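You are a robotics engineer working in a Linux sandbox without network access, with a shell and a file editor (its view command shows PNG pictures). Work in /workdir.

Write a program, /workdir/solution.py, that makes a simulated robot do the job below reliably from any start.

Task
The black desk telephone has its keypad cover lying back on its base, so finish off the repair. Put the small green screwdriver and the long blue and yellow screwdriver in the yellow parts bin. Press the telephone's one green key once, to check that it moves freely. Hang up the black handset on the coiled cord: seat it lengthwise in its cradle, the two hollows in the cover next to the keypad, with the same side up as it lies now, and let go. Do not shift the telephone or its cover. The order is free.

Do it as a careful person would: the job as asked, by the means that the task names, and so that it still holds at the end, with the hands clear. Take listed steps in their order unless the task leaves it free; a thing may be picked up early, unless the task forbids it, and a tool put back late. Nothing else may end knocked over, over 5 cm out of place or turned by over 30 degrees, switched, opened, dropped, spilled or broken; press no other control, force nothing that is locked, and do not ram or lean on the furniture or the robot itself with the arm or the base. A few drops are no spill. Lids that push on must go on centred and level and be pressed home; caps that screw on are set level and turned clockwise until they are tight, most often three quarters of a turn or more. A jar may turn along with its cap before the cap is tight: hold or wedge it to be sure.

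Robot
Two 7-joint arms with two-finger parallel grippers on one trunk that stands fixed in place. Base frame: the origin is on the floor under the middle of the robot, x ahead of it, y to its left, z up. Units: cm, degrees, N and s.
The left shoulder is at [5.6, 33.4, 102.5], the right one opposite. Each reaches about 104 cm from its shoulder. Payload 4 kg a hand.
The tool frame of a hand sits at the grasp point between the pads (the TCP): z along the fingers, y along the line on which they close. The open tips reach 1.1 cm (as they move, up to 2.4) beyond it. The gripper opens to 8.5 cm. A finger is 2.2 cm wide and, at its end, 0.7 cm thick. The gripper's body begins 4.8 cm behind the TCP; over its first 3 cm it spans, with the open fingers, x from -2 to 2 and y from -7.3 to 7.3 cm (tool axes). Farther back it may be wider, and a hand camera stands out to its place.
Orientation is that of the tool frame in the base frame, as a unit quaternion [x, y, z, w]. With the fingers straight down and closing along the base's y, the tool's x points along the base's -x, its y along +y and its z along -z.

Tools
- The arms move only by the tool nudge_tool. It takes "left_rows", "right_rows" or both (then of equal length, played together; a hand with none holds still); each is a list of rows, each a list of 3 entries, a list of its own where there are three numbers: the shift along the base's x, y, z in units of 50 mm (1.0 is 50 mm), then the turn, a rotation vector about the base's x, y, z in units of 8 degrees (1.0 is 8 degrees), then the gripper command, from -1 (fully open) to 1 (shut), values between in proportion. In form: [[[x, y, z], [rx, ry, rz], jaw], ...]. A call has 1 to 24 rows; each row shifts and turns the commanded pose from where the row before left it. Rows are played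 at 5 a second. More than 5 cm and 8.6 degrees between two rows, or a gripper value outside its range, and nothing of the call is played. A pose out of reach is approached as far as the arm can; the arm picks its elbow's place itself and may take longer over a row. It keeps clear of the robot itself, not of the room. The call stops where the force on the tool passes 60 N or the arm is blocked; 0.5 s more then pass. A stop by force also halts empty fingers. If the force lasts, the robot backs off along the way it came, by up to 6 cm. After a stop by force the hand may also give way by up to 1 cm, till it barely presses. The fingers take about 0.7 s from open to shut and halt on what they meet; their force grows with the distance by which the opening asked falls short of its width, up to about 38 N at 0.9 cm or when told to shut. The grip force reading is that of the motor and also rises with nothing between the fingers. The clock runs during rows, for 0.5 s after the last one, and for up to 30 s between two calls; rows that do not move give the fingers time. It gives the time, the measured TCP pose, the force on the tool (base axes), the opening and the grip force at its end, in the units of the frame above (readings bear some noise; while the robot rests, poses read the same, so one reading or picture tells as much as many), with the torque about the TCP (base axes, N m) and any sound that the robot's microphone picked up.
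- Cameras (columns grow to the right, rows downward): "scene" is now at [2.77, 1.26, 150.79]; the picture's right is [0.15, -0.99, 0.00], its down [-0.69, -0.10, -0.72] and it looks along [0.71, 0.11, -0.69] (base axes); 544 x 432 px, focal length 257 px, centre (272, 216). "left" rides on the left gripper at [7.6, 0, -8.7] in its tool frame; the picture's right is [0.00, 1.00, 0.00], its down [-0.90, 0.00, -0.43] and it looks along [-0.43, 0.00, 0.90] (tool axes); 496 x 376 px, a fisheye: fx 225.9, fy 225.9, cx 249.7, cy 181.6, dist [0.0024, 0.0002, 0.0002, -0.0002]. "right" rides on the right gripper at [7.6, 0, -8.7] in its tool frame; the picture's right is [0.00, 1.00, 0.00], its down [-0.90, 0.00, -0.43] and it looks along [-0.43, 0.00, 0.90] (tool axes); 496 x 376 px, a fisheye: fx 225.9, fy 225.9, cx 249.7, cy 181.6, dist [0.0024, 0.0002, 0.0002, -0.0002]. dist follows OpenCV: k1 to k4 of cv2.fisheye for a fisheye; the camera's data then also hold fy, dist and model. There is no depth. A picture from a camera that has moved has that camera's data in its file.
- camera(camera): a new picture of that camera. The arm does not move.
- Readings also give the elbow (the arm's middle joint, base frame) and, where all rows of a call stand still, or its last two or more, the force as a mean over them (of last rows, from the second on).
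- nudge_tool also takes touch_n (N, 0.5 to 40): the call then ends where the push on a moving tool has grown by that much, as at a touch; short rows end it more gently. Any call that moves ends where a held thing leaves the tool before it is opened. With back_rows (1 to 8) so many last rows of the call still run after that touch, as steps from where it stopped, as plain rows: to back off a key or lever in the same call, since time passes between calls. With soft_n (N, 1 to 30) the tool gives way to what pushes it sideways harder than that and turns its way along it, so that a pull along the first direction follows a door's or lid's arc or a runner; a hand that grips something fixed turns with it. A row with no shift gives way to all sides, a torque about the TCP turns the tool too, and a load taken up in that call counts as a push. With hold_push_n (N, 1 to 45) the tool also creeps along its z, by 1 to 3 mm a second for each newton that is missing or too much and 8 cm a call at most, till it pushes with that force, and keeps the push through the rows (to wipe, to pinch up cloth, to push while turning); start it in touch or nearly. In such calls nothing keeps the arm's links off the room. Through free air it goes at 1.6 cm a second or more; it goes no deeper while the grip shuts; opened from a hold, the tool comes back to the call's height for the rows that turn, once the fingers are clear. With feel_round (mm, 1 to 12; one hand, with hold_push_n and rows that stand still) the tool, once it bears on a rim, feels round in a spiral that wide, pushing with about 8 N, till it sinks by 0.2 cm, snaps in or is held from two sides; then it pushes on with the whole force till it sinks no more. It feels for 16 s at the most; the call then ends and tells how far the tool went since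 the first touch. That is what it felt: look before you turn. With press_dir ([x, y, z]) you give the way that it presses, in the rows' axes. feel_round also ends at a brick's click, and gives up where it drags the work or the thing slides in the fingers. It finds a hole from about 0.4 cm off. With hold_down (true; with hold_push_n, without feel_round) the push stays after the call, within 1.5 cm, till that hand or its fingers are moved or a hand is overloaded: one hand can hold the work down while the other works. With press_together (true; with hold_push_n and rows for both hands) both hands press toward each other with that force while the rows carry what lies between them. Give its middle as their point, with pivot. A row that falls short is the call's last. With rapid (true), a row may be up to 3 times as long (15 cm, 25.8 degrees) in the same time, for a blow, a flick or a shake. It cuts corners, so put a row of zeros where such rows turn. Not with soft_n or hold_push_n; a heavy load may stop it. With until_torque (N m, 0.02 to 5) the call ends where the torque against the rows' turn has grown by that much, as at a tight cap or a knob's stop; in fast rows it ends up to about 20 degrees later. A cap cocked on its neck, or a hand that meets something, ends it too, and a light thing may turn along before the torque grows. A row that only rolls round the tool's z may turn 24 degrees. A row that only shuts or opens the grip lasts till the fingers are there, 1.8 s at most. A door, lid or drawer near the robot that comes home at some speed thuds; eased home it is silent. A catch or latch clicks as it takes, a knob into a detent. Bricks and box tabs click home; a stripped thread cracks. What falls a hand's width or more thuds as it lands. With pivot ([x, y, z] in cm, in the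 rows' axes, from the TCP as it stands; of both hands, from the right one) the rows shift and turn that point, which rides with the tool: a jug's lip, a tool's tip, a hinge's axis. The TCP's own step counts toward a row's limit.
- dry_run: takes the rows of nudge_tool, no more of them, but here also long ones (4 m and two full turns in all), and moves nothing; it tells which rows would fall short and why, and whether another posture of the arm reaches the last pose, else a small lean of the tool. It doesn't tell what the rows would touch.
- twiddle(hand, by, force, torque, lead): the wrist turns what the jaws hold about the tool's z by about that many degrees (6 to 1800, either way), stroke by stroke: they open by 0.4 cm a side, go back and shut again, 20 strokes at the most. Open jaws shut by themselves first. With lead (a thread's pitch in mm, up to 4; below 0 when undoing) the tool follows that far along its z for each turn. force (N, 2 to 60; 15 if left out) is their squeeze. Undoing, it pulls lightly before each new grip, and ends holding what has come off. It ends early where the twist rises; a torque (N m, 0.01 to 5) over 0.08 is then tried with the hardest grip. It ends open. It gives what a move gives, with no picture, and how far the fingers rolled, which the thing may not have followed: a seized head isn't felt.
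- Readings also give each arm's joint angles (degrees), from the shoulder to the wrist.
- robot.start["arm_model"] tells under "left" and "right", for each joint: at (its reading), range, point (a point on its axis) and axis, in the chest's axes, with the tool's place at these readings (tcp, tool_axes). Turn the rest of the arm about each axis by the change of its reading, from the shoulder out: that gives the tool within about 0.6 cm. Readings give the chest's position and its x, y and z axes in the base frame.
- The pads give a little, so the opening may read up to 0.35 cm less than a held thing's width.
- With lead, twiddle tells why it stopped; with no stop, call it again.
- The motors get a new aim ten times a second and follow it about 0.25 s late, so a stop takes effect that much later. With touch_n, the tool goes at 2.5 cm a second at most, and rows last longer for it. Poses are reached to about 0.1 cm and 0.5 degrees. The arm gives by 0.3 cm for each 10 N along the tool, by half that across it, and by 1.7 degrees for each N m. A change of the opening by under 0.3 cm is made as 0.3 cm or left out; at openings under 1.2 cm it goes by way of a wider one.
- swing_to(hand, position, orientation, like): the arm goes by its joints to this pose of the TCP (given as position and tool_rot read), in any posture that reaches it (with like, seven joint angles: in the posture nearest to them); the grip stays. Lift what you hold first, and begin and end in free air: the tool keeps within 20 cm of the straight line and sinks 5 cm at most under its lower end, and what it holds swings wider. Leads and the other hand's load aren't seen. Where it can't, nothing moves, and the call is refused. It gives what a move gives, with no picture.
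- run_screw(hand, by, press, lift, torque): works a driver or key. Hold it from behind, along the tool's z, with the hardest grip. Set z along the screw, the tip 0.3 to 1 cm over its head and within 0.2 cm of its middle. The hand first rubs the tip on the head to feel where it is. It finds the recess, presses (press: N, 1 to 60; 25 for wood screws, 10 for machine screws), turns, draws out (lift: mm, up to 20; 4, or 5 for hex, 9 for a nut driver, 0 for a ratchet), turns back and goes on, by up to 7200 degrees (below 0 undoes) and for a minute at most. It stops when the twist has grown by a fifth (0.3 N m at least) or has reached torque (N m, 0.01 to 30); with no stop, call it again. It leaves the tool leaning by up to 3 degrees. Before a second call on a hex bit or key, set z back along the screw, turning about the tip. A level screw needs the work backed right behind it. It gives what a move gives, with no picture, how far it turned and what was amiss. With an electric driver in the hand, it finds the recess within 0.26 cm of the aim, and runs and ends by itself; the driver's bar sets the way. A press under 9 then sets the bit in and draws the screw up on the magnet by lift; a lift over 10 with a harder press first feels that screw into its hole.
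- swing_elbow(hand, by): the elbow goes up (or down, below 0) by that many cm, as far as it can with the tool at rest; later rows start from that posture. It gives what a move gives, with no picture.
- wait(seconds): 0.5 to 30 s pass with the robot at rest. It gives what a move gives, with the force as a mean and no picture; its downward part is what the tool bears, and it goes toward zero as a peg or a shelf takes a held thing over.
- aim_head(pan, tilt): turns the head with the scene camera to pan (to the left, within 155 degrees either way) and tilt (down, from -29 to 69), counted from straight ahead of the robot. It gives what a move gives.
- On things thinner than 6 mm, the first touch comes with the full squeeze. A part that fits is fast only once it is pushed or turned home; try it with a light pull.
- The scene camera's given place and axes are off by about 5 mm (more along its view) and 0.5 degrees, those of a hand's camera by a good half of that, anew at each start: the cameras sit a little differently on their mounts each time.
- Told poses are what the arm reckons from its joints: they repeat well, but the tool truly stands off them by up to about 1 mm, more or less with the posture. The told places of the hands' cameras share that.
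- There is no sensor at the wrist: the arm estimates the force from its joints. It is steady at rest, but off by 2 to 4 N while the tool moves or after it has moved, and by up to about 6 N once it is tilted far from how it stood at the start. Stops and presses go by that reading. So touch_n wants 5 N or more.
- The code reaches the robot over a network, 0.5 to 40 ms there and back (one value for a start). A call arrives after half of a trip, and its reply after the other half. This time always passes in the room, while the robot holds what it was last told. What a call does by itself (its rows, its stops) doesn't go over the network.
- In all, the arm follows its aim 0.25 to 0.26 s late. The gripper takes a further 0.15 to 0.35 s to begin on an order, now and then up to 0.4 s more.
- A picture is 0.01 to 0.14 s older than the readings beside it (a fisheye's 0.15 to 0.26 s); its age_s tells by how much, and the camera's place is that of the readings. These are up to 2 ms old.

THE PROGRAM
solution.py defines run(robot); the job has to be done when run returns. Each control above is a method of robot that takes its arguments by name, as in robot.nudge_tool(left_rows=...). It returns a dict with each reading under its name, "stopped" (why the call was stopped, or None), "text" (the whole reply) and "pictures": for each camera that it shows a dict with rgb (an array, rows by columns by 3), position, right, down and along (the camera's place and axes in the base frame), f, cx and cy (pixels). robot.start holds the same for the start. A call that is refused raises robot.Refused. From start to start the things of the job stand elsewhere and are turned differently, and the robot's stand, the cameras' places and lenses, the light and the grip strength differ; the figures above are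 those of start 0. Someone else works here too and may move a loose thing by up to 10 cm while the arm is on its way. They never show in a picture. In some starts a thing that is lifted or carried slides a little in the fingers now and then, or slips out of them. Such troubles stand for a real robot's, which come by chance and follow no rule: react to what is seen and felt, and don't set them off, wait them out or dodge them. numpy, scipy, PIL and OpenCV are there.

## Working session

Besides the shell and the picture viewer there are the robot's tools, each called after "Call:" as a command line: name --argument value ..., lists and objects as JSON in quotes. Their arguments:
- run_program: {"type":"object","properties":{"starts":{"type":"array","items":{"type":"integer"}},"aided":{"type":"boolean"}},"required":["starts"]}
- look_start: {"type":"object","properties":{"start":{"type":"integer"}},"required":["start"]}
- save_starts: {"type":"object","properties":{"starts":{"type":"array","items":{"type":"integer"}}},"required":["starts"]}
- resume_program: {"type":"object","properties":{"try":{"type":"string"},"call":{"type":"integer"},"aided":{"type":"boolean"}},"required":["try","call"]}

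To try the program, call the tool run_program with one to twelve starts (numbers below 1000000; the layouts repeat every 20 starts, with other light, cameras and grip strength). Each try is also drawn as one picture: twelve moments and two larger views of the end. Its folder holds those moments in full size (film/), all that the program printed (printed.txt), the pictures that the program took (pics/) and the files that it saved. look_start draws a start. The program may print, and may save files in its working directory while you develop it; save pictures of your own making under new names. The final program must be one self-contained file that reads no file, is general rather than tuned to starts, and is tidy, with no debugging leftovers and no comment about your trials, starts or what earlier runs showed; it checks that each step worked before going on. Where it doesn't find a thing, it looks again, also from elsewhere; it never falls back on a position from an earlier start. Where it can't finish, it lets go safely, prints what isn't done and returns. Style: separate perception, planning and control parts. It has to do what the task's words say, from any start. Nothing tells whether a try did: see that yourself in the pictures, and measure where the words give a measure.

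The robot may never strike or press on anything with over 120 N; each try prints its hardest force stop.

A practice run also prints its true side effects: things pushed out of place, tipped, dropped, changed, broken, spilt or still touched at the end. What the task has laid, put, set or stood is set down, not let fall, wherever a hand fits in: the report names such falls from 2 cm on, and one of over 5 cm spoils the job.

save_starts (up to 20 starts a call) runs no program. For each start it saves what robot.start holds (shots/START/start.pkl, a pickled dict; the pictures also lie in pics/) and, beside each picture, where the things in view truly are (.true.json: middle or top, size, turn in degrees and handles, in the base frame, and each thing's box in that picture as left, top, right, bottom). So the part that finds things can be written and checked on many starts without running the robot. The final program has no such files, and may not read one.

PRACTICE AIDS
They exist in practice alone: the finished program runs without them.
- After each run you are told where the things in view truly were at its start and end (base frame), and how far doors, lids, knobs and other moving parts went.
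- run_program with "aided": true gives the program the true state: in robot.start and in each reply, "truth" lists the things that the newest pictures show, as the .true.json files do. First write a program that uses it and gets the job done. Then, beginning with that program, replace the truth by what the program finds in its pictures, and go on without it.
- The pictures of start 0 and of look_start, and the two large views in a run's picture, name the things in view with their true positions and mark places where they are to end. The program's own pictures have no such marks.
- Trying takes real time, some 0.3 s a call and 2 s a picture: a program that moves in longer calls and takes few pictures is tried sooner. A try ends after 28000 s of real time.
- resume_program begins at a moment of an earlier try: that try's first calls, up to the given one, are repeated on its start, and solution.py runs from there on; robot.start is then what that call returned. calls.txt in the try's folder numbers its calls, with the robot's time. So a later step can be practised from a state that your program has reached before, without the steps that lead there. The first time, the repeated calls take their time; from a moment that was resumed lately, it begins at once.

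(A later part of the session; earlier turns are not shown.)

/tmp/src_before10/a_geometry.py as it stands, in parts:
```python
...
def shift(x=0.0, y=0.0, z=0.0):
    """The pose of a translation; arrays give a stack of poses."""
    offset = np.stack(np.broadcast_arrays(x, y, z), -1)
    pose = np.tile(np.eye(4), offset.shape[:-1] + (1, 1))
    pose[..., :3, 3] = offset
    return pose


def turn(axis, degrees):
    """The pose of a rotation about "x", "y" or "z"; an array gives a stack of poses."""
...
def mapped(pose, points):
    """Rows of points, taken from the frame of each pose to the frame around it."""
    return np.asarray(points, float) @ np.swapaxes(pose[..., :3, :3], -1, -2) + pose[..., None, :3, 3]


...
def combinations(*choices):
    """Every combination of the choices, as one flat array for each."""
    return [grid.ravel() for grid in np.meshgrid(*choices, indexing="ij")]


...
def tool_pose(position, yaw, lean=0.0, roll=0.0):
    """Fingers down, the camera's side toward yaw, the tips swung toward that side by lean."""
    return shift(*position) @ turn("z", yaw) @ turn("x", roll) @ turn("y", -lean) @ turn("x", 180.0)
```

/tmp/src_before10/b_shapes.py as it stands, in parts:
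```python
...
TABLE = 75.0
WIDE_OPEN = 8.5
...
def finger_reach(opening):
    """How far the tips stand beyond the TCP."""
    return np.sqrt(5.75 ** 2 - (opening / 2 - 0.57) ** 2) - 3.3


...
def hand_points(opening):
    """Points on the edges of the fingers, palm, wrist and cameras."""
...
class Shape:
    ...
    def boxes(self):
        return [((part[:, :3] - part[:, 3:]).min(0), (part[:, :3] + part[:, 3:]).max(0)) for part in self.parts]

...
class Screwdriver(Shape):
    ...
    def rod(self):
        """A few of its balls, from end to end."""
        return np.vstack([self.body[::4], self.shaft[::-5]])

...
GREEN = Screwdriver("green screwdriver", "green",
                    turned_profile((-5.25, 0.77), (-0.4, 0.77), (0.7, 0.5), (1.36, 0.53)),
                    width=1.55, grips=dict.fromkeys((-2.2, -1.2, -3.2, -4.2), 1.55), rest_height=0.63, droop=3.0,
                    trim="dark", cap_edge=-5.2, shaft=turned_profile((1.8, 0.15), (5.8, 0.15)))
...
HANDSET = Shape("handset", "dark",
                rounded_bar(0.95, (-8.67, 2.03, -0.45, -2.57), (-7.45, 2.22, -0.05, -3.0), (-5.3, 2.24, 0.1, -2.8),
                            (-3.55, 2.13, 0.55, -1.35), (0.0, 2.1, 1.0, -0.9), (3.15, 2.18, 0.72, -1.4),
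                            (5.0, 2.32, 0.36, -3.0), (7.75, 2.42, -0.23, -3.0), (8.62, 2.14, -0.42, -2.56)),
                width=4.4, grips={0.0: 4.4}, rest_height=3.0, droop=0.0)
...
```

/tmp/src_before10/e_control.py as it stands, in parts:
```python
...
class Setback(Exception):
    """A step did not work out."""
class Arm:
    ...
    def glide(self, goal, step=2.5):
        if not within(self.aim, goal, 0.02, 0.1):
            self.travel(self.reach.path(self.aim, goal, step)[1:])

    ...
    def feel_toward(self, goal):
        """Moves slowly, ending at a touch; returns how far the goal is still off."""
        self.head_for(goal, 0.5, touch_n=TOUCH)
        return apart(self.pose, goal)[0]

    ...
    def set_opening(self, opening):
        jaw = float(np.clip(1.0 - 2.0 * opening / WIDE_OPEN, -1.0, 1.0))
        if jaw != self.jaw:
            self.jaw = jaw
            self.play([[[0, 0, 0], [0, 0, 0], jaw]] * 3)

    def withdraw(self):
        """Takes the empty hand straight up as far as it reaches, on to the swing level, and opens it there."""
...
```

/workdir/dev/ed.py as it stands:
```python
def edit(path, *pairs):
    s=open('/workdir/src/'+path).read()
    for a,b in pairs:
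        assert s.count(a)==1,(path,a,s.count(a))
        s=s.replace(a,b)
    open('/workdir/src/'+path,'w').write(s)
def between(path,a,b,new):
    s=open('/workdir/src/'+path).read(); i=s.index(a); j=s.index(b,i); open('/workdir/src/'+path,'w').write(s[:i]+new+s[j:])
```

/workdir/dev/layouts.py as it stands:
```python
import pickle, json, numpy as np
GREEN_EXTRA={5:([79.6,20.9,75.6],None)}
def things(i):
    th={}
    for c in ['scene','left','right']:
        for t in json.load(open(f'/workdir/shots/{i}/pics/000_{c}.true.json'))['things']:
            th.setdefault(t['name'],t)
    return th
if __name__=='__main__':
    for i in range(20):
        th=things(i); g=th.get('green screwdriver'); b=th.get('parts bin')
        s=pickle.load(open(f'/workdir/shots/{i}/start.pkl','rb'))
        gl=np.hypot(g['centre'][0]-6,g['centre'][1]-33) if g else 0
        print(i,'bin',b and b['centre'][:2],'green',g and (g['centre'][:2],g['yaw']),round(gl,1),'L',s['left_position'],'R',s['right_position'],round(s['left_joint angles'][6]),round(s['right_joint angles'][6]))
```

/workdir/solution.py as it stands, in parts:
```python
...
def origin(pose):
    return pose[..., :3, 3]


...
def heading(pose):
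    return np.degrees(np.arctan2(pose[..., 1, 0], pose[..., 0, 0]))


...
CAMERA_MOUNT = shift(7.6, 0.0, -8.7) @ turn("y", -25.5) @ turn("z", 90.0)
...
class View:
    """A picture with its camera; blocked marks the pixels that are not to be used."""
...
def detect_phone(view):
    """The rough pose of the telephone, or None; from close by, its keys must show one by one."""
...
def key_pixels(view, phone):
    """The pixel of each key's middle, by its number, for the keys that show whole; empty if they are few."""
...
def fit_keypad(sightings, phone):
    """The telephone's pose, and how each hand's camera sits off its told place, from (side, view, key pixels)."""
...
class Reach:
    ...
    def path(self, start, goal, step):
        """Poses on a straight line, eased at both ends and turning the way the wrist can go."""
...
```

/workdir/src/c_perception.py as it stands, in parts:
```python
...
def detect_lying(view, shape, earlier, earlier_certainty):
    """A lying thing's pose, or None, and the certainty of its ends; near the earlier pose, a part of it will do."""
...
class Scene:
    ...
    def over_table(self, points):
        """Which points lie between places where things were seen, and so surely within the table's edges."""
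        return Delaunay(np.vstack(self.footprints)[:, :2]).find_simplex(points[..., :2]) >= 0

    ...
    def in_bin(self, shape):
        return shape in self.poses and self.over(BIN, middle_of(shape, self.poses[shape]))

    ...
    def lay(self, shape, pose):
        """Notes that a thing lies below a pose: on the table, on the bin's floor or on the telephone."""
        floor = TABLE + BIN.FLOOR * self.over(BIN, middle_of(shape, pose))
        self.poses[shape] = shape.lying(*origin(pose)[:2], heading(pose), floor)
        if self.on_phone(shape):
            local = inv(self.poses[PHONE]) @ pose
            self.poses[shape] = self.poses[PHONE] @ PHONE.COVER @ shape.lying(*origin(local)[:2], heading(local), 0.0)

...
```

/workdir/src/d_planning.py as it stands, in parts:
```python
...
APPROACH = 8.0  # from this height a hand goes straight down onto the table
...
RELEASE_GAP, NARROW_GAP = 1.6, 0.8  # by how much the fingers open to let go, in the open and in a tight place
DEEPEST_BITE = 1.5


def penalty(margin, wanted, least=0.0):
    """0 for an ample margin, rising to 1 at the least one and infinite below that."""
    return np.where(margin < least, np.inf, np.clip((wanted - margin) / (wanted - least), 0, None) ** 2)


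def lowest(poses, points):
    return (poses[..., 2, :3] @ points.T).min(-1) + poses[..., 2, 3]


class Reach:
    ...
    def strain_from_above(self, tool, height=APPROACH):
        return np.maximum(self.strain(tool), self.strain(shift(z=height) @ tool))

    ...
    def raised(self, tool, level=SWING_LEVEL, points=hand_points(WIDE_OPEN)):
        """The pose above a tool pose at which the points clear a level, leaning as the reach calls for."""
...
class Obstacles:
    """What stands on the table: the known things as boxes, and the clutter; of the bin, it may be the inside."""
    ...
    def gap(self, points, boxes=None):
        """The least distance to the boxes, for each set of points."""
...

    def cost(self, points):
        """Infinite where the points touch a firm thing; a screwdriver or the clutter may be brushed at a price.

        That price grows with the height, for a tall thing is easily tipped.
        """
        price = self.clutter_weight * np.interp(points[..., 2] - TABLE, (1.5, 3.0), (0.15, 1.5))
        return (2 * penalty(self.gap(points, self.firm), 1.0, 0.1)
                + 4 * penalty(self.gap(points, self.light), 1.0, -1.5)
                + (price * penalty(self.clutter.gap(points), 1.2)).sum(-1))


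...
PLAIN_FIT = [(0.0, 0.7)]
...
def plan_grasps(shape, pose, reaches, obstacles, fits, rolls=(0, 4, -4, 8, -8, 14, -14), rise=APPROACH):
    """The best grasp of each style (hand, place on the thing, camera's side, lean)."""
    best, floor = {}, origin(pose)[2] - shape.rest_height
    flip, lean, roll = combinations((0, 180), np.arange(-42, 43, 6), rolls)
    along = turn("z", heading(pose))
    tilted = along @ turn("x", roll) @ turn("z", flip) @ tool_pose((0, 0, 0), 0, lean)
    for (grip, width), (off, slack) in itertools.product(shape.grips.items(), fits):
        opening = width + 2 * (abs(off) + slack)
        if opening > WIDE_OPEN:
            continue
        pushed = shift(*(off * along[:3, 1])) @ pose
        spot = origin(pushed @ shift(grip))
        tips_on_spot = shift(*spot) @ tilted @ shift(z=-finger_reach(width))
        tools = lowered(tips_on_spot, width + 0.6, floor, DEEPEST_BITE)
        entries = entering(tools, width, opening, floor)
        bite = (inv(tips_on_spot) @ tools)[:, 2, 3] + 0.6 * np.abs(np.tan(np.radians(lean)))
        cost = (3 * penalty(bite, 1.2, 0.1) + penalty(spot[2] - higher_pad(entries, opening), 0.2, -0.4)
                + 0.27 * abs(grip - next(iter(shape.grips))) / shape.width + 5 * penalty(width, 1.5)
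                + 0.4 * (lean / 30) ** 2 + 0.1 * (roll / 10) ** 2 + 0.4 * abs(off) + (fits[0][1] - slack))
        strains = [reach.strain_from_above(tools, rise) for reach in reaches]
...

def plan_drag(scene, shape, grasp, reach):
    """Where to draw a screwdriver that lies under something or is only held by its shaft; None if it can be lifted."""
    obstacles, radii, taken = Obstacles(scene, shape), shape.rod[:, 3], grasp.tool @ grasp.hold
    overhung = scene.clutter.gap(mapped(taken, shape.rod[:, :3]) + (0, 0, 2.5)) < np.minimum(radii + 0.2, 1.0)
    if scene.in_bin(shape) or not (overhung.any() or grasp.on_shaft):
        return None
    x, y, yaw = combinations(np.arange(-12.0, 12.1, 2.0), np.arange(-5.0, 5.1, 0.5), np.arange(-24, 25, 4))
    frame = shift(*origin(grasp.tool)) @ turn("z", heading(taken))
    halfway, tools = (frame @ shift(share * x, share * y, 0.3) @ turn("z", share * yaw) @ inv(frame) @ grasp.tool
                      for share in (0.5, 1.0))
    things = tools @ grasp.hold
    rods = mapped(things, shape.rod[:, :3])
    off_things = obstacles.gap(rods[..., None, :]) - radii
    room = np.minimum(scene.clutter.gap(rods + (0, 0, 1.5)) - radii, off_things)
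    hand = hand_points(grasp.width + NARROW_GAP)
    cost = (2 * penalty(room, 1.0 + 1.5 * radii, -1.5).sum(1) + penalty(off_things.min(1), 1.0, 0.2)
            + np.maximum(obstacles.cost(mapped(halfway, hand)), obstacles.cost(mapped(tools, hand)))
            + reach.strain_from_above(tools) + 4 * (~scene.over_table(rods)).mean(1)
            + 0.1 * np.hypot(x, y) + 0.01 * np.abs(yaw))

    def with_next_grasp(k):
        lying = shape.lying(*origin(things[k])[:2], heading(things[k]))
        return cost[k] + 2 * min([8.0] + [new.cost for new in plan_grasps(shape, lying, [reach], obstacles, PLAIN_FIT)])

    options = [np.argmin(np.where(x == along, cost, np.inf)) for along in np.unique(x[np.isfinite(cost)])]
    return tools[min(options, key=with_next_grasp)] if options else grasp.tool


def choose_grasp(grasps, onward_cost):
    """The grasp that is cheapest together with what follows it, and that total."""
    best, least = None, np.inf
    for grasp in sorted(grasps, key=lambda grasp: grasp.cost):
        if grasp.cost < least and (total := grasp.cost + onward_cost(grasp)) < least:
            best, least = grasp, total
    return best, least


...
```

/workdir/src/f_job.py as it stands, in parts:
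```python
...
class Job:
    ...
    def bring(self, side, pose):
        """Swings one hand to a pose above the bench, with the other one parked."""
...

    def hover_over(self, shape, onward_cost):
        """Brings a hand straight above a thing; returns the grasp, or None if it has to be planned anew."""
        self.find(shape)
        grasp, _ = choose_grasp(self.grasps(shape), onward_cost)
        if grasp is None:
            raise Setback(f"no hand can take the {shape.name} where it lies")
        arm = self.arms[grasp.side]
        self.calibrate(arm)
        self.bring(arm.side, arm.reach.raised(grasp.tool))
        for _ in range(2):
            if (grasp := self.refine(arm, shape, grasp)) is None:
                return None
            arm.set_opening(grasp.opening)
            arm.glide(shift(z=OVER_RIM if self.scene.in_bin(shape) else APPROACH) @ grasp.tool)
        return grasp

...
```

View /workdir/view/a.png

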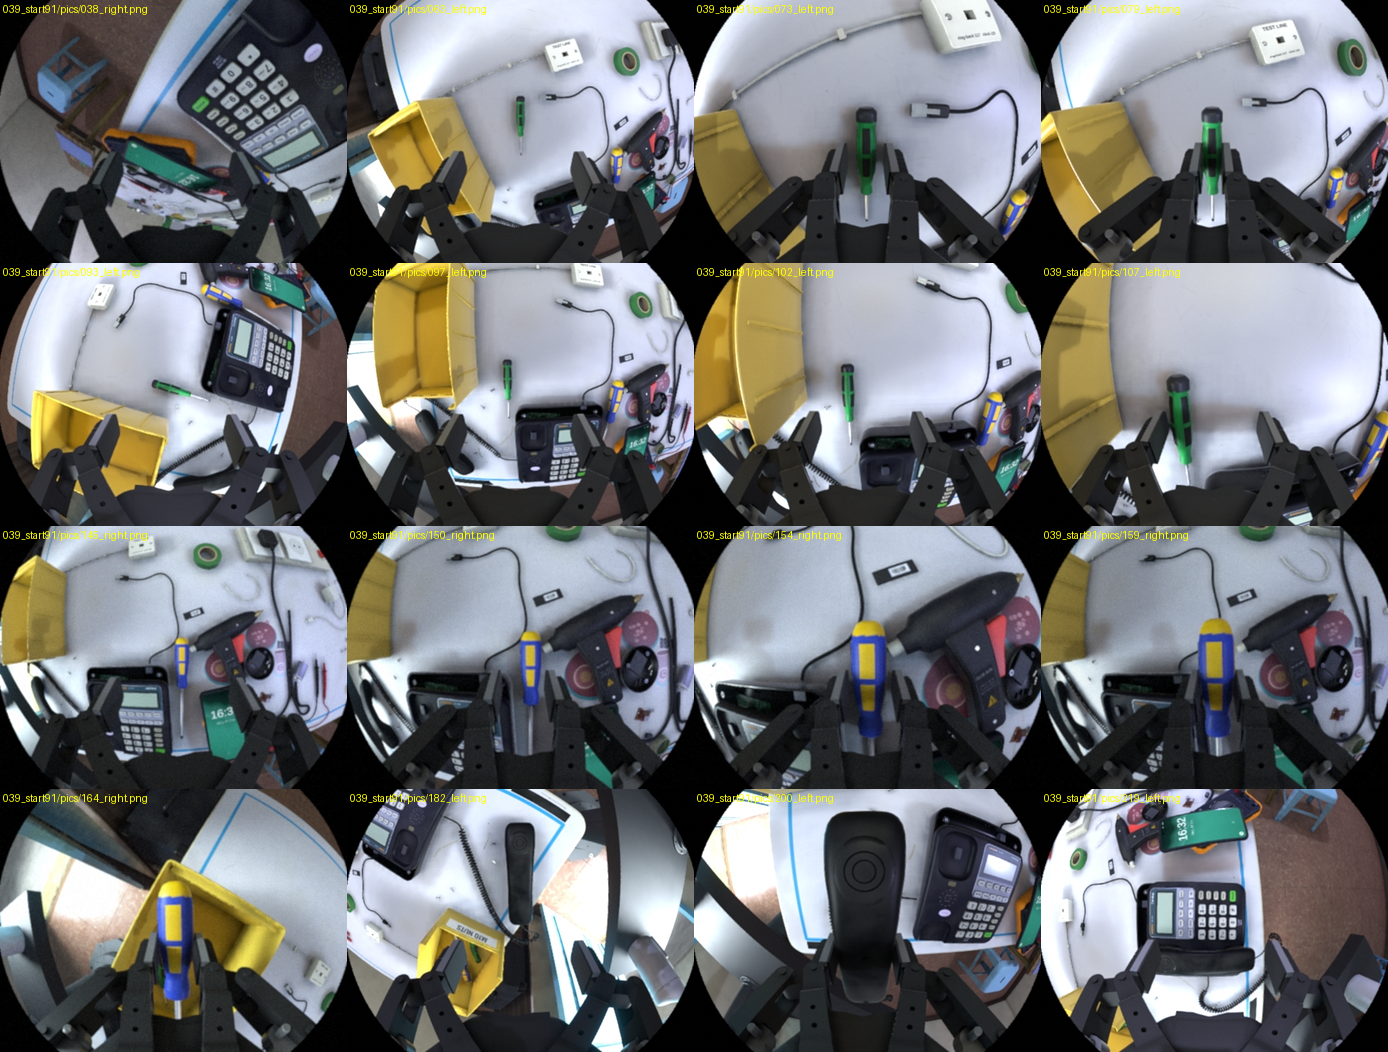

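View /workdir/view/b.png

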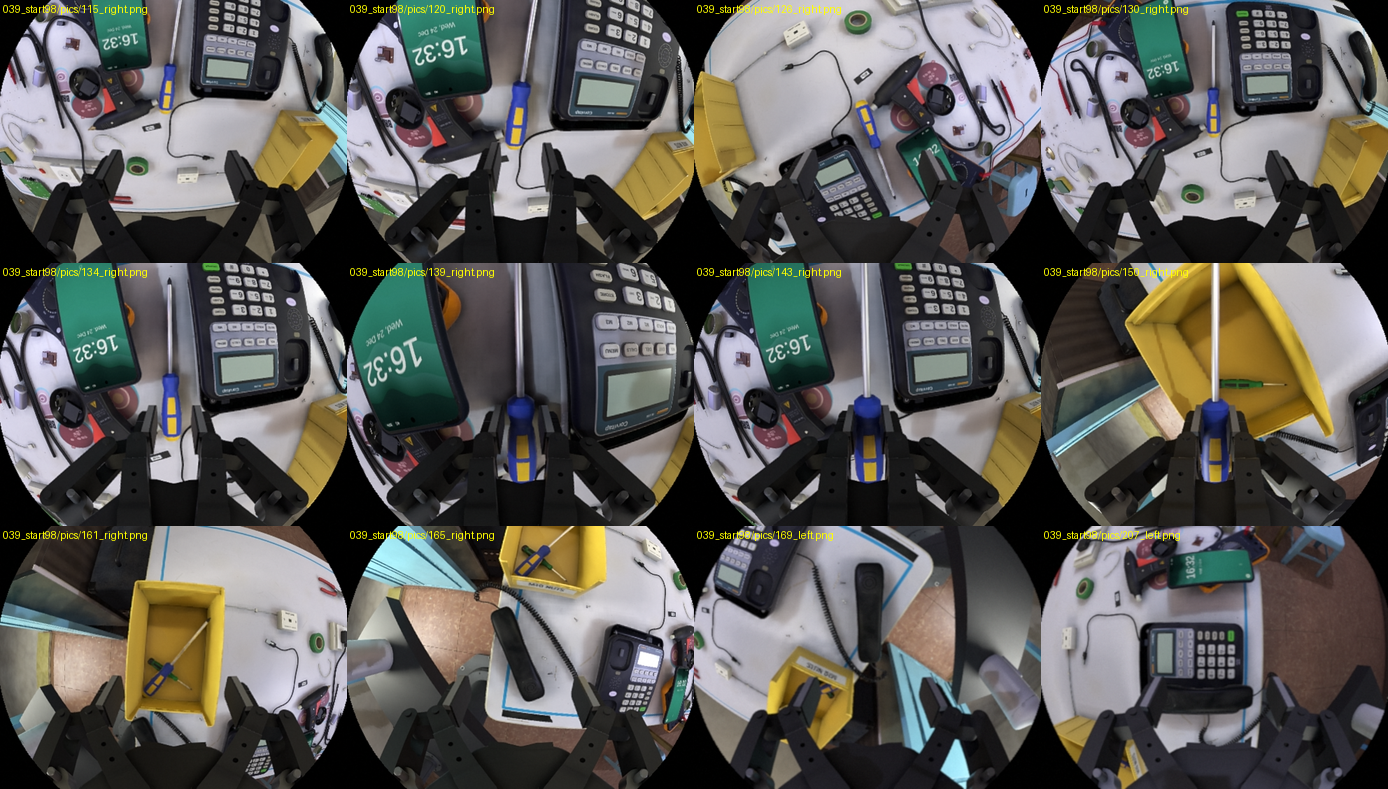

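```bash
cd /workdir && cat dev/lib.py | head -40; cat > dev/q1.py <<'E'
import sys, json, glob, numpy as np
sys.path.insert(0,'/workdir')
from solution import *
from PIL import Image
def load(f):
    d=json.load(open(f[:-4]+'.json')); d['rgb']=np.array(Image.open(f).convert('RGB')); return View(d)
if __name__=='__main__':
    for f in sorted(glob.glob(f'runs/{sys.argv[1]}/pics/*.png')):
        if 'scene' in f or '000_' in f: continue
        v=load(f); p=detect_phone(v)
        tool=v.told@inv(CAMERA_MOUNT)
        s=''
        if p is not None:
            kp=key_pixels(v,p); p,_=fit_keypad([('x',v,kp)],p); s='phone %.2f %.2f yaw %.1f keys %d'%(*origin(p)[:2],heading(p),len(kp))
        print(f.split('/')[-1],np.round(origin(tool),1),s)
E
python dev/q1.py 039_start91; sed -n 60,125p runs/039_start91/calls.txt | tr '\n' ';'
```

```text
import sys, json, time, glob, os
sys.path.insert(0,'/workdir/dev')
from PIL import Image
for _f in ('a_geometry','b_shapes','c_perception','d_planning'):
    exec(compile(open(f'/workdir/src/{_f}.py').read(),_f,'exec'))
from layouts import things
np.set_printoptions(precision=2,suppress=True,linewidth=190)
def layout(i):
    th=things(i%20); b=th['parts bin']['centre']
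    B=shift(b[0],b[1],TABLE)@turn('z',-45); C=B@shift(17.71,-27.73)
    P=C@shift(5.3,1.15); blue=BLUE.lying(*origin(C@shift(17.36,5.52))[:2],-141); H=HANDSET.lying(*origin(C@shift(-20.84,3.02))[:2],-104)
    g=th.get('green screwdriver',{'centre':[79.6,20.9],'yaw':5}); G=GREEN.lying(*g['centre'][:2],g['yaw'])
    return B,P,blue,H,G
def load(path,opening=8.5,mount=None):
    d=json.load(open(path[:-4]+'.json')); d['rgb']=np.array(Image.open(path).convert('RGB'))
    v=View(d,np.eye(4) if mount is None else mount); v.raw=d['rgb']
    if v.fisheye is not None:
        v.tool=v.told@inv(CAMERA_MOUNT); v.blocked|=v.covered([mapped(v.tool,p) for p in hand_pieces(opening)])
    return v
def draw(v,items=(),masks=(),scale=1.0):
    im=cv2.resize(v.raw,None,fx=scale,fy=scale,interpolation=cv2.INTER_CUBIC); im=(255*(im/255.)**0.75).astype(np.uint8)
    def outline(m,c):
        m=cv2.resize(m.astype(np.uint8),im.shape[1::-1],interpolation=cv2.INTER_NEAREST); im[(m>0)&(cv2.erode(m,np.ones((3,3)))==0)]=c
    outline(v.blocked,(255,0,255))
    for m in masks: outline(m,(0,255,255))
    for solid,pose in items:
        if pose is None: continue
        px=v.pixels.reshape(-1,2); k=close_by(v,solid,pose,px,2.5); m=np.zeros(len(px),bool); m[k]=solid.gaps(pose,v.eye,v.rays(px[k]))<0; outline(m.reshape(v.blocked.shape),(255,0,0))
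    return im
def montage(ims,cols,out='/workdir/view/a.png'):
    h=max(i.shape[0] for i in ims); w=max(i.shape[1] for i in ims); M=np.zeros((h*((len(ims)+cols-1)//cols),w*cols,3),np.uint8)
    for k,i in enumerate(ims): M[k//cols*h:k//cols*h+i.shape[0],k%cols*w:k%cols*w+i.shape[1]]=i
    Image.fromarray(M).save(out)
def err(p,t):
    if p is None: return 'None'
    d=inv(t)@p; return '(%.2f %.2f %.2f|%.1f)'%(*origin(d),heading(d))
011_left.png [ 55.4 -18.5  95.5] phone 54.61 -16.63 yaw -45.1 keys 17
015_left.png [ 53.1 -19.2  96.3] phone 54.67 -16.00 yaw -45.2 keys 17
019_left.png [ 51.9 -19.1 103.6] phone 54.85 -16.36 yaw -45.1 keys 17
025_right.png [ 51.8 -19.   95.4] phone 54.38 -16.46 yaw -45.1 keys 17
029_right.png [ 53.  -24.   95.4] phone 54.49 -16.28 yaw -45.1 keys 17
033_right.png [ 51.  -21.9 103.5] phone 54.53 -16.42 yaw -45.2 keys 17
038_right.png [ 54.  -25.8  86.1] phone 54.30 -16.15 yaw -45.2 keys 17
054_right.png [55.7 16.4 99.9] 
058_right.png [69.2  6.1 95.4] 
063_left.png [71.7  7.5 95.3] 
068_left.png [71.7  7.6 85.6] 
073_left.png [71.6  7.6 77.6] 
079_left.png [71.7  7.6 85.6] 
090_left.png [54.1 19.4 99.9] 
093_left.png [56.2  3.3 95.5] phone 54.66 -16.22 yaw -45.3 keys 16
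097_left.png [60.3  0.2 95.3] 
102_left.png [60.5  0.3 85.6] 
107_left.png [60.6  0.4 76.8] 
119_left.png [60.4  0.2 85.6] 
124_left.png [53.3 18.  92.1] 
134_left.png [54.2 19.5 99.9] 
137_left.png [54.2 19.5 99.9] 
140_left.png [ 67.6 -16.8  95.5] 
145_right.png [ 70.6 -18.2  95.8] phone 54.52 -16.97 yaw -49.5 keys 13
150_right.png [ 70.5 -18.4  85.9] 
154_right.png [ 70.6 -18.4  78. ] 
159_right.png [ 70.5 -18.3  85.9] 
164_right.png [58.6 23.4 92.1] 
174_right.png [54.9 16.7 99.9] 
177_right.png [37.2  1.9 95.4] 
182_left.png [37.1  3.3 95.2] 
186_left.png [37.3  3.3 86.7] 
191_left.png [37.2  3.4 78.1] 
200_left.png [42.1 -5.7 89.4] phone 54.56 -16.62 yaw -49.7 keys 9
219_left.png [ 51.9 -19.   95.6] phone 54.90 -16.89 yaw -49.6 keys 17
60 156.6 s camera;61 158.3 s nudge_tool;62 160.5 s nudge_tool;63 162.1 s wait;64 163.8 s nudge_tool;65 165.1 s nudge_tool;66 166.9 s nudge_tool;67 171.7 s swing_to;68 172.7 s wait;69 172.8 s camera;70 176.3 s swing_to;71 177.4 s wait;72 177.4 s camera;73 192.2 s swing_to;74 193.2 s wait;75 193.2 s camera;76 202.8 s nudge_tool;77 204.5 s nudge_tool;78 205.6 s wait;79 205.6 s camera;80 214.2 s nudge_tool;81 219.3 s nudge_tool;82 220.4 s wait;83 220.4 s camera;84 221.4 s nudge_tool;85 222.9 s nudge_tool;86 223.7 s nudge_tool;87 225.2 s nudge_tool;88 225.9 s nudge_tool;89 227.3 s nudge_tool;90 228.0 s nudge_tool;91 229.8 s nudge_tool;92 231.7 s nudge_tool;93 232.8 s wait;94 232.8 s camera;95 234.6 s nudge_tool;96 237.5 s nudge_tool;97 238.6 s wait;98 238.6 s camera;99 240.0 s nudge_tool;100 243.7 s nudge_tool;101 248.5 s nudge_tool;102 250.0 s nudge_tool;103 253.8 s nudge_tool;104 255.7 s nudge_tool;105 261.7 s swing_to;106 262.7 s wait;107 262.8 s camera;108 267.5 s wait;109 267.5 s camera;110 275.2 s swing_to;111 276.2 s wait;112 276.3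 s camera;113 289.1 s swing_to;114 292.9 s swing_to;115 293.9 s wait;116 293.9 s camera;117 303.1 s nudge_tool;118 304.8 s nudge_tool;119 305.8 s wait;120 305.9 s camera;121 313.7 s nudge_tool;122 318.5 s nudge_tool;123 319.5 s wait;124 319.5 s camera;125 321.5 s nudge_tool;
```

```bash
cd /workdir && p=runs/039_start91/pics && python dev/mont.py view/a.png 3 1.0 $p/093_left.png $p/097_left.png $p/102_left.png $p/107_left.png $p/119_left.png $p/140_left.png; python - <<'E'
import sys; sys.path.insert(0,'/workdir/dev')
from lib import *
for n in ('093','097','102','107','119'):
    v=load(f'/workdir/runs/039_start91/pics/{n}_left.png')
    print(n, origin(v.tool), 'axes x',v.tool[:3,0],'y',v.tool[:3,1],'z',v.tool[:3,2])
    p,_=detect_lying(v,GREEN,None,None) if n!='107' else (None,0)
    if p is not None: print('   green',origin(p),heading(p))
E
sed -n 288,314p src/c_perception.py
```

```text
093 [56.22  3.3  95.52] axes x [ 0.78 -0.46  0.42] y [-0.51 -0.86  0.  ] z [ 0.36 -0.21 -0.91]
   green [57.7   0.89 75.73] -137.69082011421378
097 [60.34  0.22 95.31] axes x [0.72 0.66 0.21] y [ 0.67 -0.74  0.  ] z [ 0.16  0.14 -0.98]
   green [57.35  1.15 75.73] -137.09424649969625
102 [60.45  0.27 85.61] axes x [0.72 0.66 0.21] y [ 0.67 -0.74  0.  ] z [ 0.16  0.14 -0.98]
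   green [57.28  1.08 75.73] -137.68231373596916
107 [60.59  0.36 76.79] axes x [0.72 0.66 0.2 ] y [ 0.67 -0.74 -0.  ] z [ 0.15  0.14 -0.98]
119 [60.41  0.22 85.55] axes x [0.72 0.66 0.2 ] y [ 0.67 -0.74 -0.  ] z [ 0.15  0.14 -0.98]
    lead = np.clip(this - other, -1.0, 1.0)
    if earlier is not None:
        unmoved = norm(middle_of(shape, pose) - middle_of(shape, earlier)) < 2.0
        lead += (certainty if unmoved else 0.3) * (pose[:3, 0] @ earlier[:3, 0])
    return *ways[int(lead < 0)], min(abs(lead), 3.0)


def on_shaft(view, shape, pose):
    """A screwdriver's pose, turned about its handle till the shaft lies on a thin line; None if there is no line."""
    level, radius = np.uint8(200 * view.rgb.mean(-1).clip(0, 1.25)), shape.shaft[0, 3]
    background = cv2.medianBlur(level, 2 * int(3 * radius / view.pixel_size(shape, pose)) + 3)
    poses = pose @ shape.middle @ turn("z", np.arange(-12.0, 12.1, 0.5)) @ inv(shape.middle)
    strip = mapped(poses, np.stack(combinations(shape.shaft[:, 0], np.linspace(-radius, radius, 5), 0.0), -1))
    contrast = view.sample(cv2.absdiff(level, background) * ~view.blocked, strip).reshape(len(poses), -1, 5)
    scores = np.sqrt(contrast.mean(-1)).mean(-1) ** 2
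    return poses[scores.argmax()] if scores.max() > max(2 * np.median(scores), 6.0) else None


def detect_lying(view, shape, earlier, earlier_certainty):
    """A lying thing's pose, or None, and the certainty of its ends; near the earlier pose, a part of it will do."""
    found = []
    for guess, likeness in likely_places(view, shape) + [(earlier, 0.85)] * (earlier is not None):
        pose, fit = refit_lying(view, shape, guess)
        if fit + likeness < 1.1 or (fit < 0.95 and ground_around(view, shape, pose) < 0.35):
            continue
        pose, fit, certainty = right_way_round(view, shape, pose, earlier, earlier_certainty)
        aligned = on_shaft(view, shape, pose) if isinstance(shape, Screwdriver) else None
```

View /workdir/view/a.png

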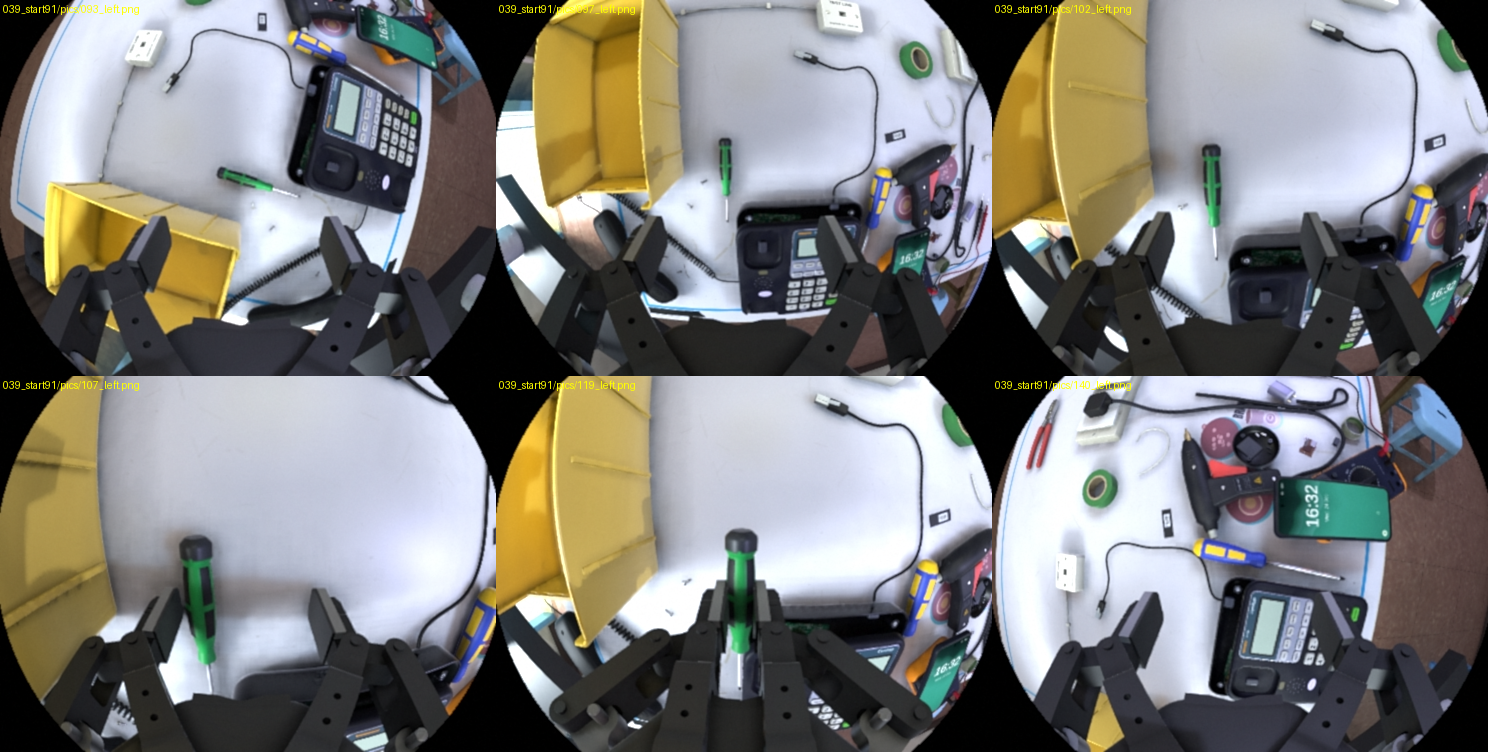

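```bash
cd /workdir && rm -rf /tmp/src_before11 && cp -r src /tmp/src_before11 && cat dev/ed.py && cat dev/plantest3.py | head -60 && cat dev/dropper.py
```

```text
def edit(path, *pairs):
    s=open('/workdir/src/'+path).read()
    for a,b in pairs:
        assert s.count(a)==1,(path,a,s.count(a))
        s=s.replace(a,b)
    open('/workdir/src/'+path,'w').write(s)
def between(path,a,b,new):
    s=open('/workdir/src/'+path).read(); i=s.index(a); j=s.index(b,i); open('/workdir/src/'+path,'w').write(s[:i]+new+s[j:])
from k5 import *
RUNS=['019_start20','019_start24','019_start30','019_start39']
def rodgap(sc,shape,g,pl,other):
    a=mapped(pl.thing,shape.rod[:,:3]); c=mapped(sc.poses[other],other.rod[:,:3]); r=other.rod[:,3]
    tips=mapped(pl.tool,mirrored(finger_outline(g.width+RELEASE_GAP)[1:2]))
    return (norm(a[:,None,:2]-c[:,:2],axis=-1)-r-shape.rod[:,3:]).min(), (norm(tips[:,None,:2]-c[:,:2],axis=-1)-r).min()
order=(BLUE,GREEN) if sys.argv[1]=='b' else (GREEN,BLUE)
for i in (map(int,sys.argv[2:]) if sys.argv[2:] else range(20)):
    sc,_=scene_from(RUNS[i%4],i); B=sc.poses[BIN]; s='%2d'%i
    for shape in order:
        cache={}
        def tobin(g):
            if g.style not in cache: cache[g.style]=plan_into_bin(sc,shape,g,reaches[g.side])
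            return cache[g.style].cost
        gs=plan_taking(sc,shape,RS); g,tot=choose_grasp(gs,lambda g:min(tobin(g),3)); sc.poses.pop(shape)
        if g is None: s+='   NO GRASP'; continue
        s+=' || %s %s %.1f+%.1f'%(shape.name[0],str(g.style).replace("'","").replace(' ',''),g.cost,tobin(g))
        if tobin(g)>3.5:
            cache={}; ob=Obstacles(sc); ch=lambda ly: choose_grasp(plan_grasps(shape,ly,RS,ob,PLAIN_FIT),tobin)
            pl=plan_onto_table(sc,shape,g,reaches[g.side],lambda ly:ch(ly)[1])
            if pl.tool is None: s+='   NO RELAY'; continue
            g,tot=ch(pl.thing); loc=inv(B)@pl.thing; s+=' relay %.1f %s %d %s %.1f+%.1f'%(pl.cost,origin(loc)[:2].round(),round(heading(loc)),str(g.style).replace("'","").replace(' ',''),g.cost,tobin(g))
        pl=cache[g.style]; loc=inv(B)@pl.thing; s+=' bin %s %d'%(origin(loc)[:2].round(),round(heading(loc)))
        if shape is order[1] and sc.in_bin(order[0]): s+=' gaps %.1f %.1f'%rodgap(sc,shape,g,pl,order[0])
        sc.lay(shape,pl.thing)
    print(s,flush=True)


# ---- development only: drops a load once at a random point of its way ----
_jobs = []
_init = Job.__init__
def _init2(self, robot):
    _init(self, robot); _jobs.append(self)
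    seed = int(np.asarray(robot.start["pictures"]["scene"]["rgb"], np.int64).sum()) + SEED
    rng = np.random.default_rng(seed)
    self._left = {s: rng.uniform(*r) for s, r in WAYS().items()}
    _p("drops", {s.name: round(v, 1) for s, v in self._left.items()})
Job.__init__ = _init2
_play = Arm.play
def _play2(self, rows, **options):
    job = _jobs[-1]; load = job.load
    if load is None or load.arm is not self or load.shape not in job._left or "touch_n" in options or load.grasp.on_shaft:
        return _play(self, rows, **options)
    for k, row in enumerate(rows):
        job._left[load.shape] -= 5 * norm(row[0])
        if job._left[load.shape] < 0:
            del job._left[load.shape]
            _play(self, rows[:k + 1], **options)
            _p("! DROP", load.shape.name, _ps(load.pose))
            jaw = 1.0 - 2.0 * (load.grasp.width + 0.5) / WIDE_OPEN
            _play(self, [[[0, 0, 0], [0, 0, 0], jaw]] * 5)
            _play(self, [[[0, 0, 0], [0, 0, 0], 1.0]] * 3)
            self.readings["stopped"] = "the held thing left the tool"
            return self.readings["stopped"]
    return _play(self, rows, **options)
Arm.play = _play2
SEED = 0
WAYS = lambda: {GREEN: (6, 32), BLUE: (6, 30), HANDSET: (6, 33)}
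```

```bash
cd /workdir && cat dev/k5.py && python - <<'E'
import sys; sys.path.insert(0,'dev')
from ed import *
edit('d_planning.py',
('''    def cost(self, points):
        """Infinite where''','''    def let_slide(self, shape, ways):
        """Whether a thing gets along each way, a row of poses, without being pressed against a firm thing."""
        balls = np.vstack(shape.parts)
        room = (self.gap(mapped(ways, balls[:, :3])[..., None, :], self.firm) - balls[:, 3]).min(-1)
        return room.min(-1) >= np.minimum(room[..., 0] - 0.1, 0.4)

    def cost(self, points):
        """Infinite where'''),
('''        opening = width + 2 * (abs(off) + slack)
        if opening > WIDE_OPEN:
            continue
        pushed = shift(*(off * along[:3, 1])) @ pose
''','''        opening = width + 2 * (abs(off) + slack)
        *_, pushed = way = shift(*np.outer(off * along[:3, 1], SHARES)) @ pose
        if opening > WIDE_OPEN or (off and not obstacles.let_slide(shape, way)):
            continue
'''),
('''DEEPEST_BITE = 1.5
''','''DEEPEST_BITE = 1.5
SHARES = np.linspace(0.0, 1.0, 5)  # of a way along the table, at which it is checked
'''))
between('d_planning.py','def plan_drag(','def choose_grasp(','''def cramped(scene, shape, poses, obstacles):
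    """The cost of a screwdriver lying in each pose: for being close to other things, or to the table's edge."""
    rods, radii = mapped(poses, shape.rod[:, :3]), shape.rod[:, 3]
    room = np.minimum(scene.clutter.gap(rods + (0, 0, 1.5)), obstacles.gap(rods[..., None, :])) - radii
    return 2 * penalty(room, 1.0 + 1.5 * radii, -1.5).sum(1) + 4 * (~scene.over_table(rods)).mean(1)


def cost_of_taking(shape, pose, reaches, obstacles):
    lying = shape.lying(*origin(pose)[:2], heading(pose))
    return min((grasp.cost for grasp in plan_grasps(shape, lying, reaches, obstacles, PLAIN_FIT)), default=np.inf)


def cheapest_of_each(groups, cost):
    """For each group, the index of its member with the least cost, if that is finite."""
    return [np.argmin(np.where(groups == group, cost, np.inf)) for group in np.unique(groups[np.isfinite(cost)])]


def plan_drag(scene, shape, grasp, reach):
    """Where to draw a screwdriver that lies under something or is only held by its shaft; None if it can be lifted."""
    obstacles, radii, taken = Obstacles(scene, shape), shape.rod[:, 3], grasp.tool @ grasp.hold
    overhung = scene.clutter.gap(mapped(taken, shape.rod[:, :3]) + (0, 0, 2.5)) < np.minimum(radii + 0.2, 1.0)
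    if scene.in_bin(shape) or not (overhung.any() or grasp.on_shaft):
        return None
    x, y, yaw = combinations(np.arange(-12.0, 12.1, 2.0), np.arange(-5.0, 5.1, 0.5), np.arange(-24, 25, 4))
    frame = shift(*origin(grasp.tool)) @ turn("z", heading(taken))
    ways = (frame @ shift(np.outer(x, SHARES), np.outer(y, SHARES), 0.3) @ turn("z", np.outer(yaw, SHARES))
            @ inv(frame) @ grasp.tool)
    tools, things = ways[:, -1], ways[:, -1] @ grasp.hold
    off_things = obstacles.gap(mapped(things, shape.rod[:, :3])[..., None, :]) - radii
    cost = (cramped(scene, shape, things, obstacles) + penalty(off_things.min(1), 1.0, 0.2)
            + reach.strain_from_above(tools) + 0.1 * np.hypot(x, y) + 0.01 * np.abs(yaw))
    cost[~obstacles.let_slide(shape, ways @ grasp.hold)] = np.inf
    usable = np.isfinite(cost)
    cost[usable] += obstacles.cost(mapped(ways[usable, 2::2], hand_points(grasp.width + NARROW_GAP))).max(1)
    best = min(cheapest_of_each(x, cost), default=None,
               key=lambda k: cost[k] + 2 * min(cost_of_taking(shape, things[k], [reach], obstacles), 8.0))
    return grasp.tool if best is None else tools[best]


@dataclass
class Push:
    """A stroke of the shut fingertips from a pose, which shifts a screwdriver as much as the hand."""
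    cost: float = np.inf
    side: str = None
    start: np.ndarray = None
    stroke: np.ndarray = None


def plan_push(scene, shape, reaches):
    """The best push, on either end of its handle, that gets a screwdriver to where fingers fit around it."""
    pose, obstacles, hand = scene.poses[shape], Obstacles(scene, shape), hand_points(0.0)
    length, veer = combinations((-14.0, -11.0, -8.0, -5.0, 5.0, 8.0, 11.0, 14.0), np.arange(-12, 13, 2))
    along = turn("z", heading(pose) + veer)
    ways = along[:, None] @ shift(np.outer(length, SHARES)) @ inv(along)[:, None]
    cost = cramped(scene, shape, ways[:, -1] @ pose, obstacles) + 0.2 * np.abs(length) + 0.2 * np.abs(veer)
    cost[~obstacles.let_slide(shape, ways @ pose)] = np.inf

    # The fingertips start behind the cap, or over the shaft in front of the handle.
    (rear, *_), (front, *_) = shape.boxes[0]
    behind, in_front = mapped(pose, [(rear - 1.3, 0.0, -0.3), (front + 1.3, 0.0, shape.shaft[0, 3] + 0.1)])
    yaw, lean, aside = combinations((90, -90), np.arange(-30, 31, 5), np.linspace(-0.8, 0.8, 5))
    best = Push()
    for k in cheapest_of_each(length, cost):
        spot = behind if length[k] > 0 else in_front
        starts = tool_pose(spot, heading(pose) + yaw, lean) @ shift(aside, 0.0, -finger_reach(0.0))
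        lift = np.maximum(TABLE + 0.1 - lowest(starts, hand), 0)
        tools = ways[k][:, None] @ shift(z=lift) @ starts
        totals = (cost[k] + 2 * cost_of_taking(shape, ways[k, -1] @ pose, reaches, obstacles) + 3 * lift
                  + obstacles.cost(mapped(tools, hand)).max(0) + np.abs(aside) + 0.4 * (lean / 30) ** 2)
        for reach in reaches:
            strained = totals + reach.strain_from_above(tools).max(0)
            if strained.min() < best.cost:
                best = Push(strained.min(), reach.side, tools[0, np.argmin(strained)], ways[k, -1])
    return best


''')
edit('f_job.py',
('''    def hover_over(self''','''    def push_free(self, shape):
        """Pushes a screwdriver along whatever it lies too close to for a grasp."""
        on_table = shape is not HANDSET and not self.scene.in_bin(shape)
        push = plan_push(self.scene, shape, self.reaches) if on_table else Push()
        if push.side is None:
            raise Setback(f"no hand can take the {shape.name} where it lies")
        arm = self.bring(push.side, self.arms[push.side].reach.raised(push.start))
        arm.set_opening(0.0)
        arm.glide(shift(z=APPROACH) @ push.start)
        if arm.feel_toward(push.start) < 0.5 and arm.feel_toward(push.stroke @ push.start) < 2.0:
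            self.scene.lay(shape, push.stroke @ self.scene.poses[shape])
        arm.withdraw()

    def hover_over(self'''),
('''        if grasp is None:
            raise Setback(f"no hand can take the {shape.name} where it lies")
        arm = self.arms[grasp.side]
''','''        if grasp is None:
            self.push_free(shape)
            return None
        arm = self.arms[grasp.side]
'''))
E
dev/build.sh
```

```text
from k4 import *
from plantest import reaches,RS
def scene_from(run,i=None,upto='close_on',green=None):
    j=int(run.split('start')[1]); i=j if i is None else i
    sc=Scene(); sc.poses=dict(zip((BIN,PHONE,BLUE,HANDSET,GREEN),layout(i)))
    D=layout(i)[0]@inv(layout(j)[0]); vs=views_of(run,upto)
    for v in vs: v.pose=D@v.pose
    g=sc.poses[GREEN]; sc.poses[GREEN]=D@layout(j)[4]
    sc.map_clutter(*vs); sc.poses[GREEN]=g; sc.footprints=sc.pieces(*sc.poses)
    return sc,vs
def slab_gap(i,g):
    fr,slab=phone_slab(i)
    pts=np.vstack([mapped(shift(z=z)@g.entering(g.opening),dense(g.opening)) for z in np.arange(0,6,0.5)]+[mapped(g.tool,dense(g.width))])
    b=np.abs(mapped(inv(slab),pts))-(8.5,3.95,0.55)
    return (norm(np.maximum(b,0),axis=-1)+np.minimum(b.max(-1),0)).min()
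def dense(o): return np.vstack([mirrored(along_line(finger_outline(o),0.3)),mirrored(along_line(finger_outline(o),0.3)*(0,1,1)),hand_points(o)])
def show(sc,i,half=40):
    c=sc.clutter; top=((c.gaps==0)*(c.levels-TABLE)[:,None,None]).max(0)
    im=cv2.applyColorMap(np.uint8(top/5.5*255),cv2.COLORMAP_JET)[...,::-1].copy(); im[(top==0)]=(90,90,90); im[c.open[0]&(top==0)]=255
    im=cv2.resize(im,None,fx=3,fy=3,interpolation=cv2.INTER_NEAREST)
    px=lambda p: np.int32((c.index(np.asarray(p))[:0:-1].T+0.5)*3)
    cv2.polylines(im,[px(mapped(phone_slab(i)[1],[(-8.5,-3.95,0),(8.5,-3.95,0),(8.5,3.95,0),(-8.5,3.95,0)]))],True,(0,0,0),1)
    for p in sc.pieces(*sc.poses): cv2.polylines(im,[cv2.convexHull(px(p))],True,(255,0,255),1)
    m=px([origin(sc.poses[PHONE])])[0]; h=int(half/c.CELL*3)
    im=np.pad(im,((h,h),(h,h),(0,0)))[m[1]:m[1]+2*h,m[0]:m[0]+2*h]
    return im[::-1]
if __name__=='__main__':
    ims=[]
    for run in sys.argv[1:]:
        t=time.time(); sc,vs=scene_from(run); print(run,len(vs),time.time()-t); ims.append(show(sc,int(run.split('start')[1])))
    montage(ims,2)
2055 solution.py
```

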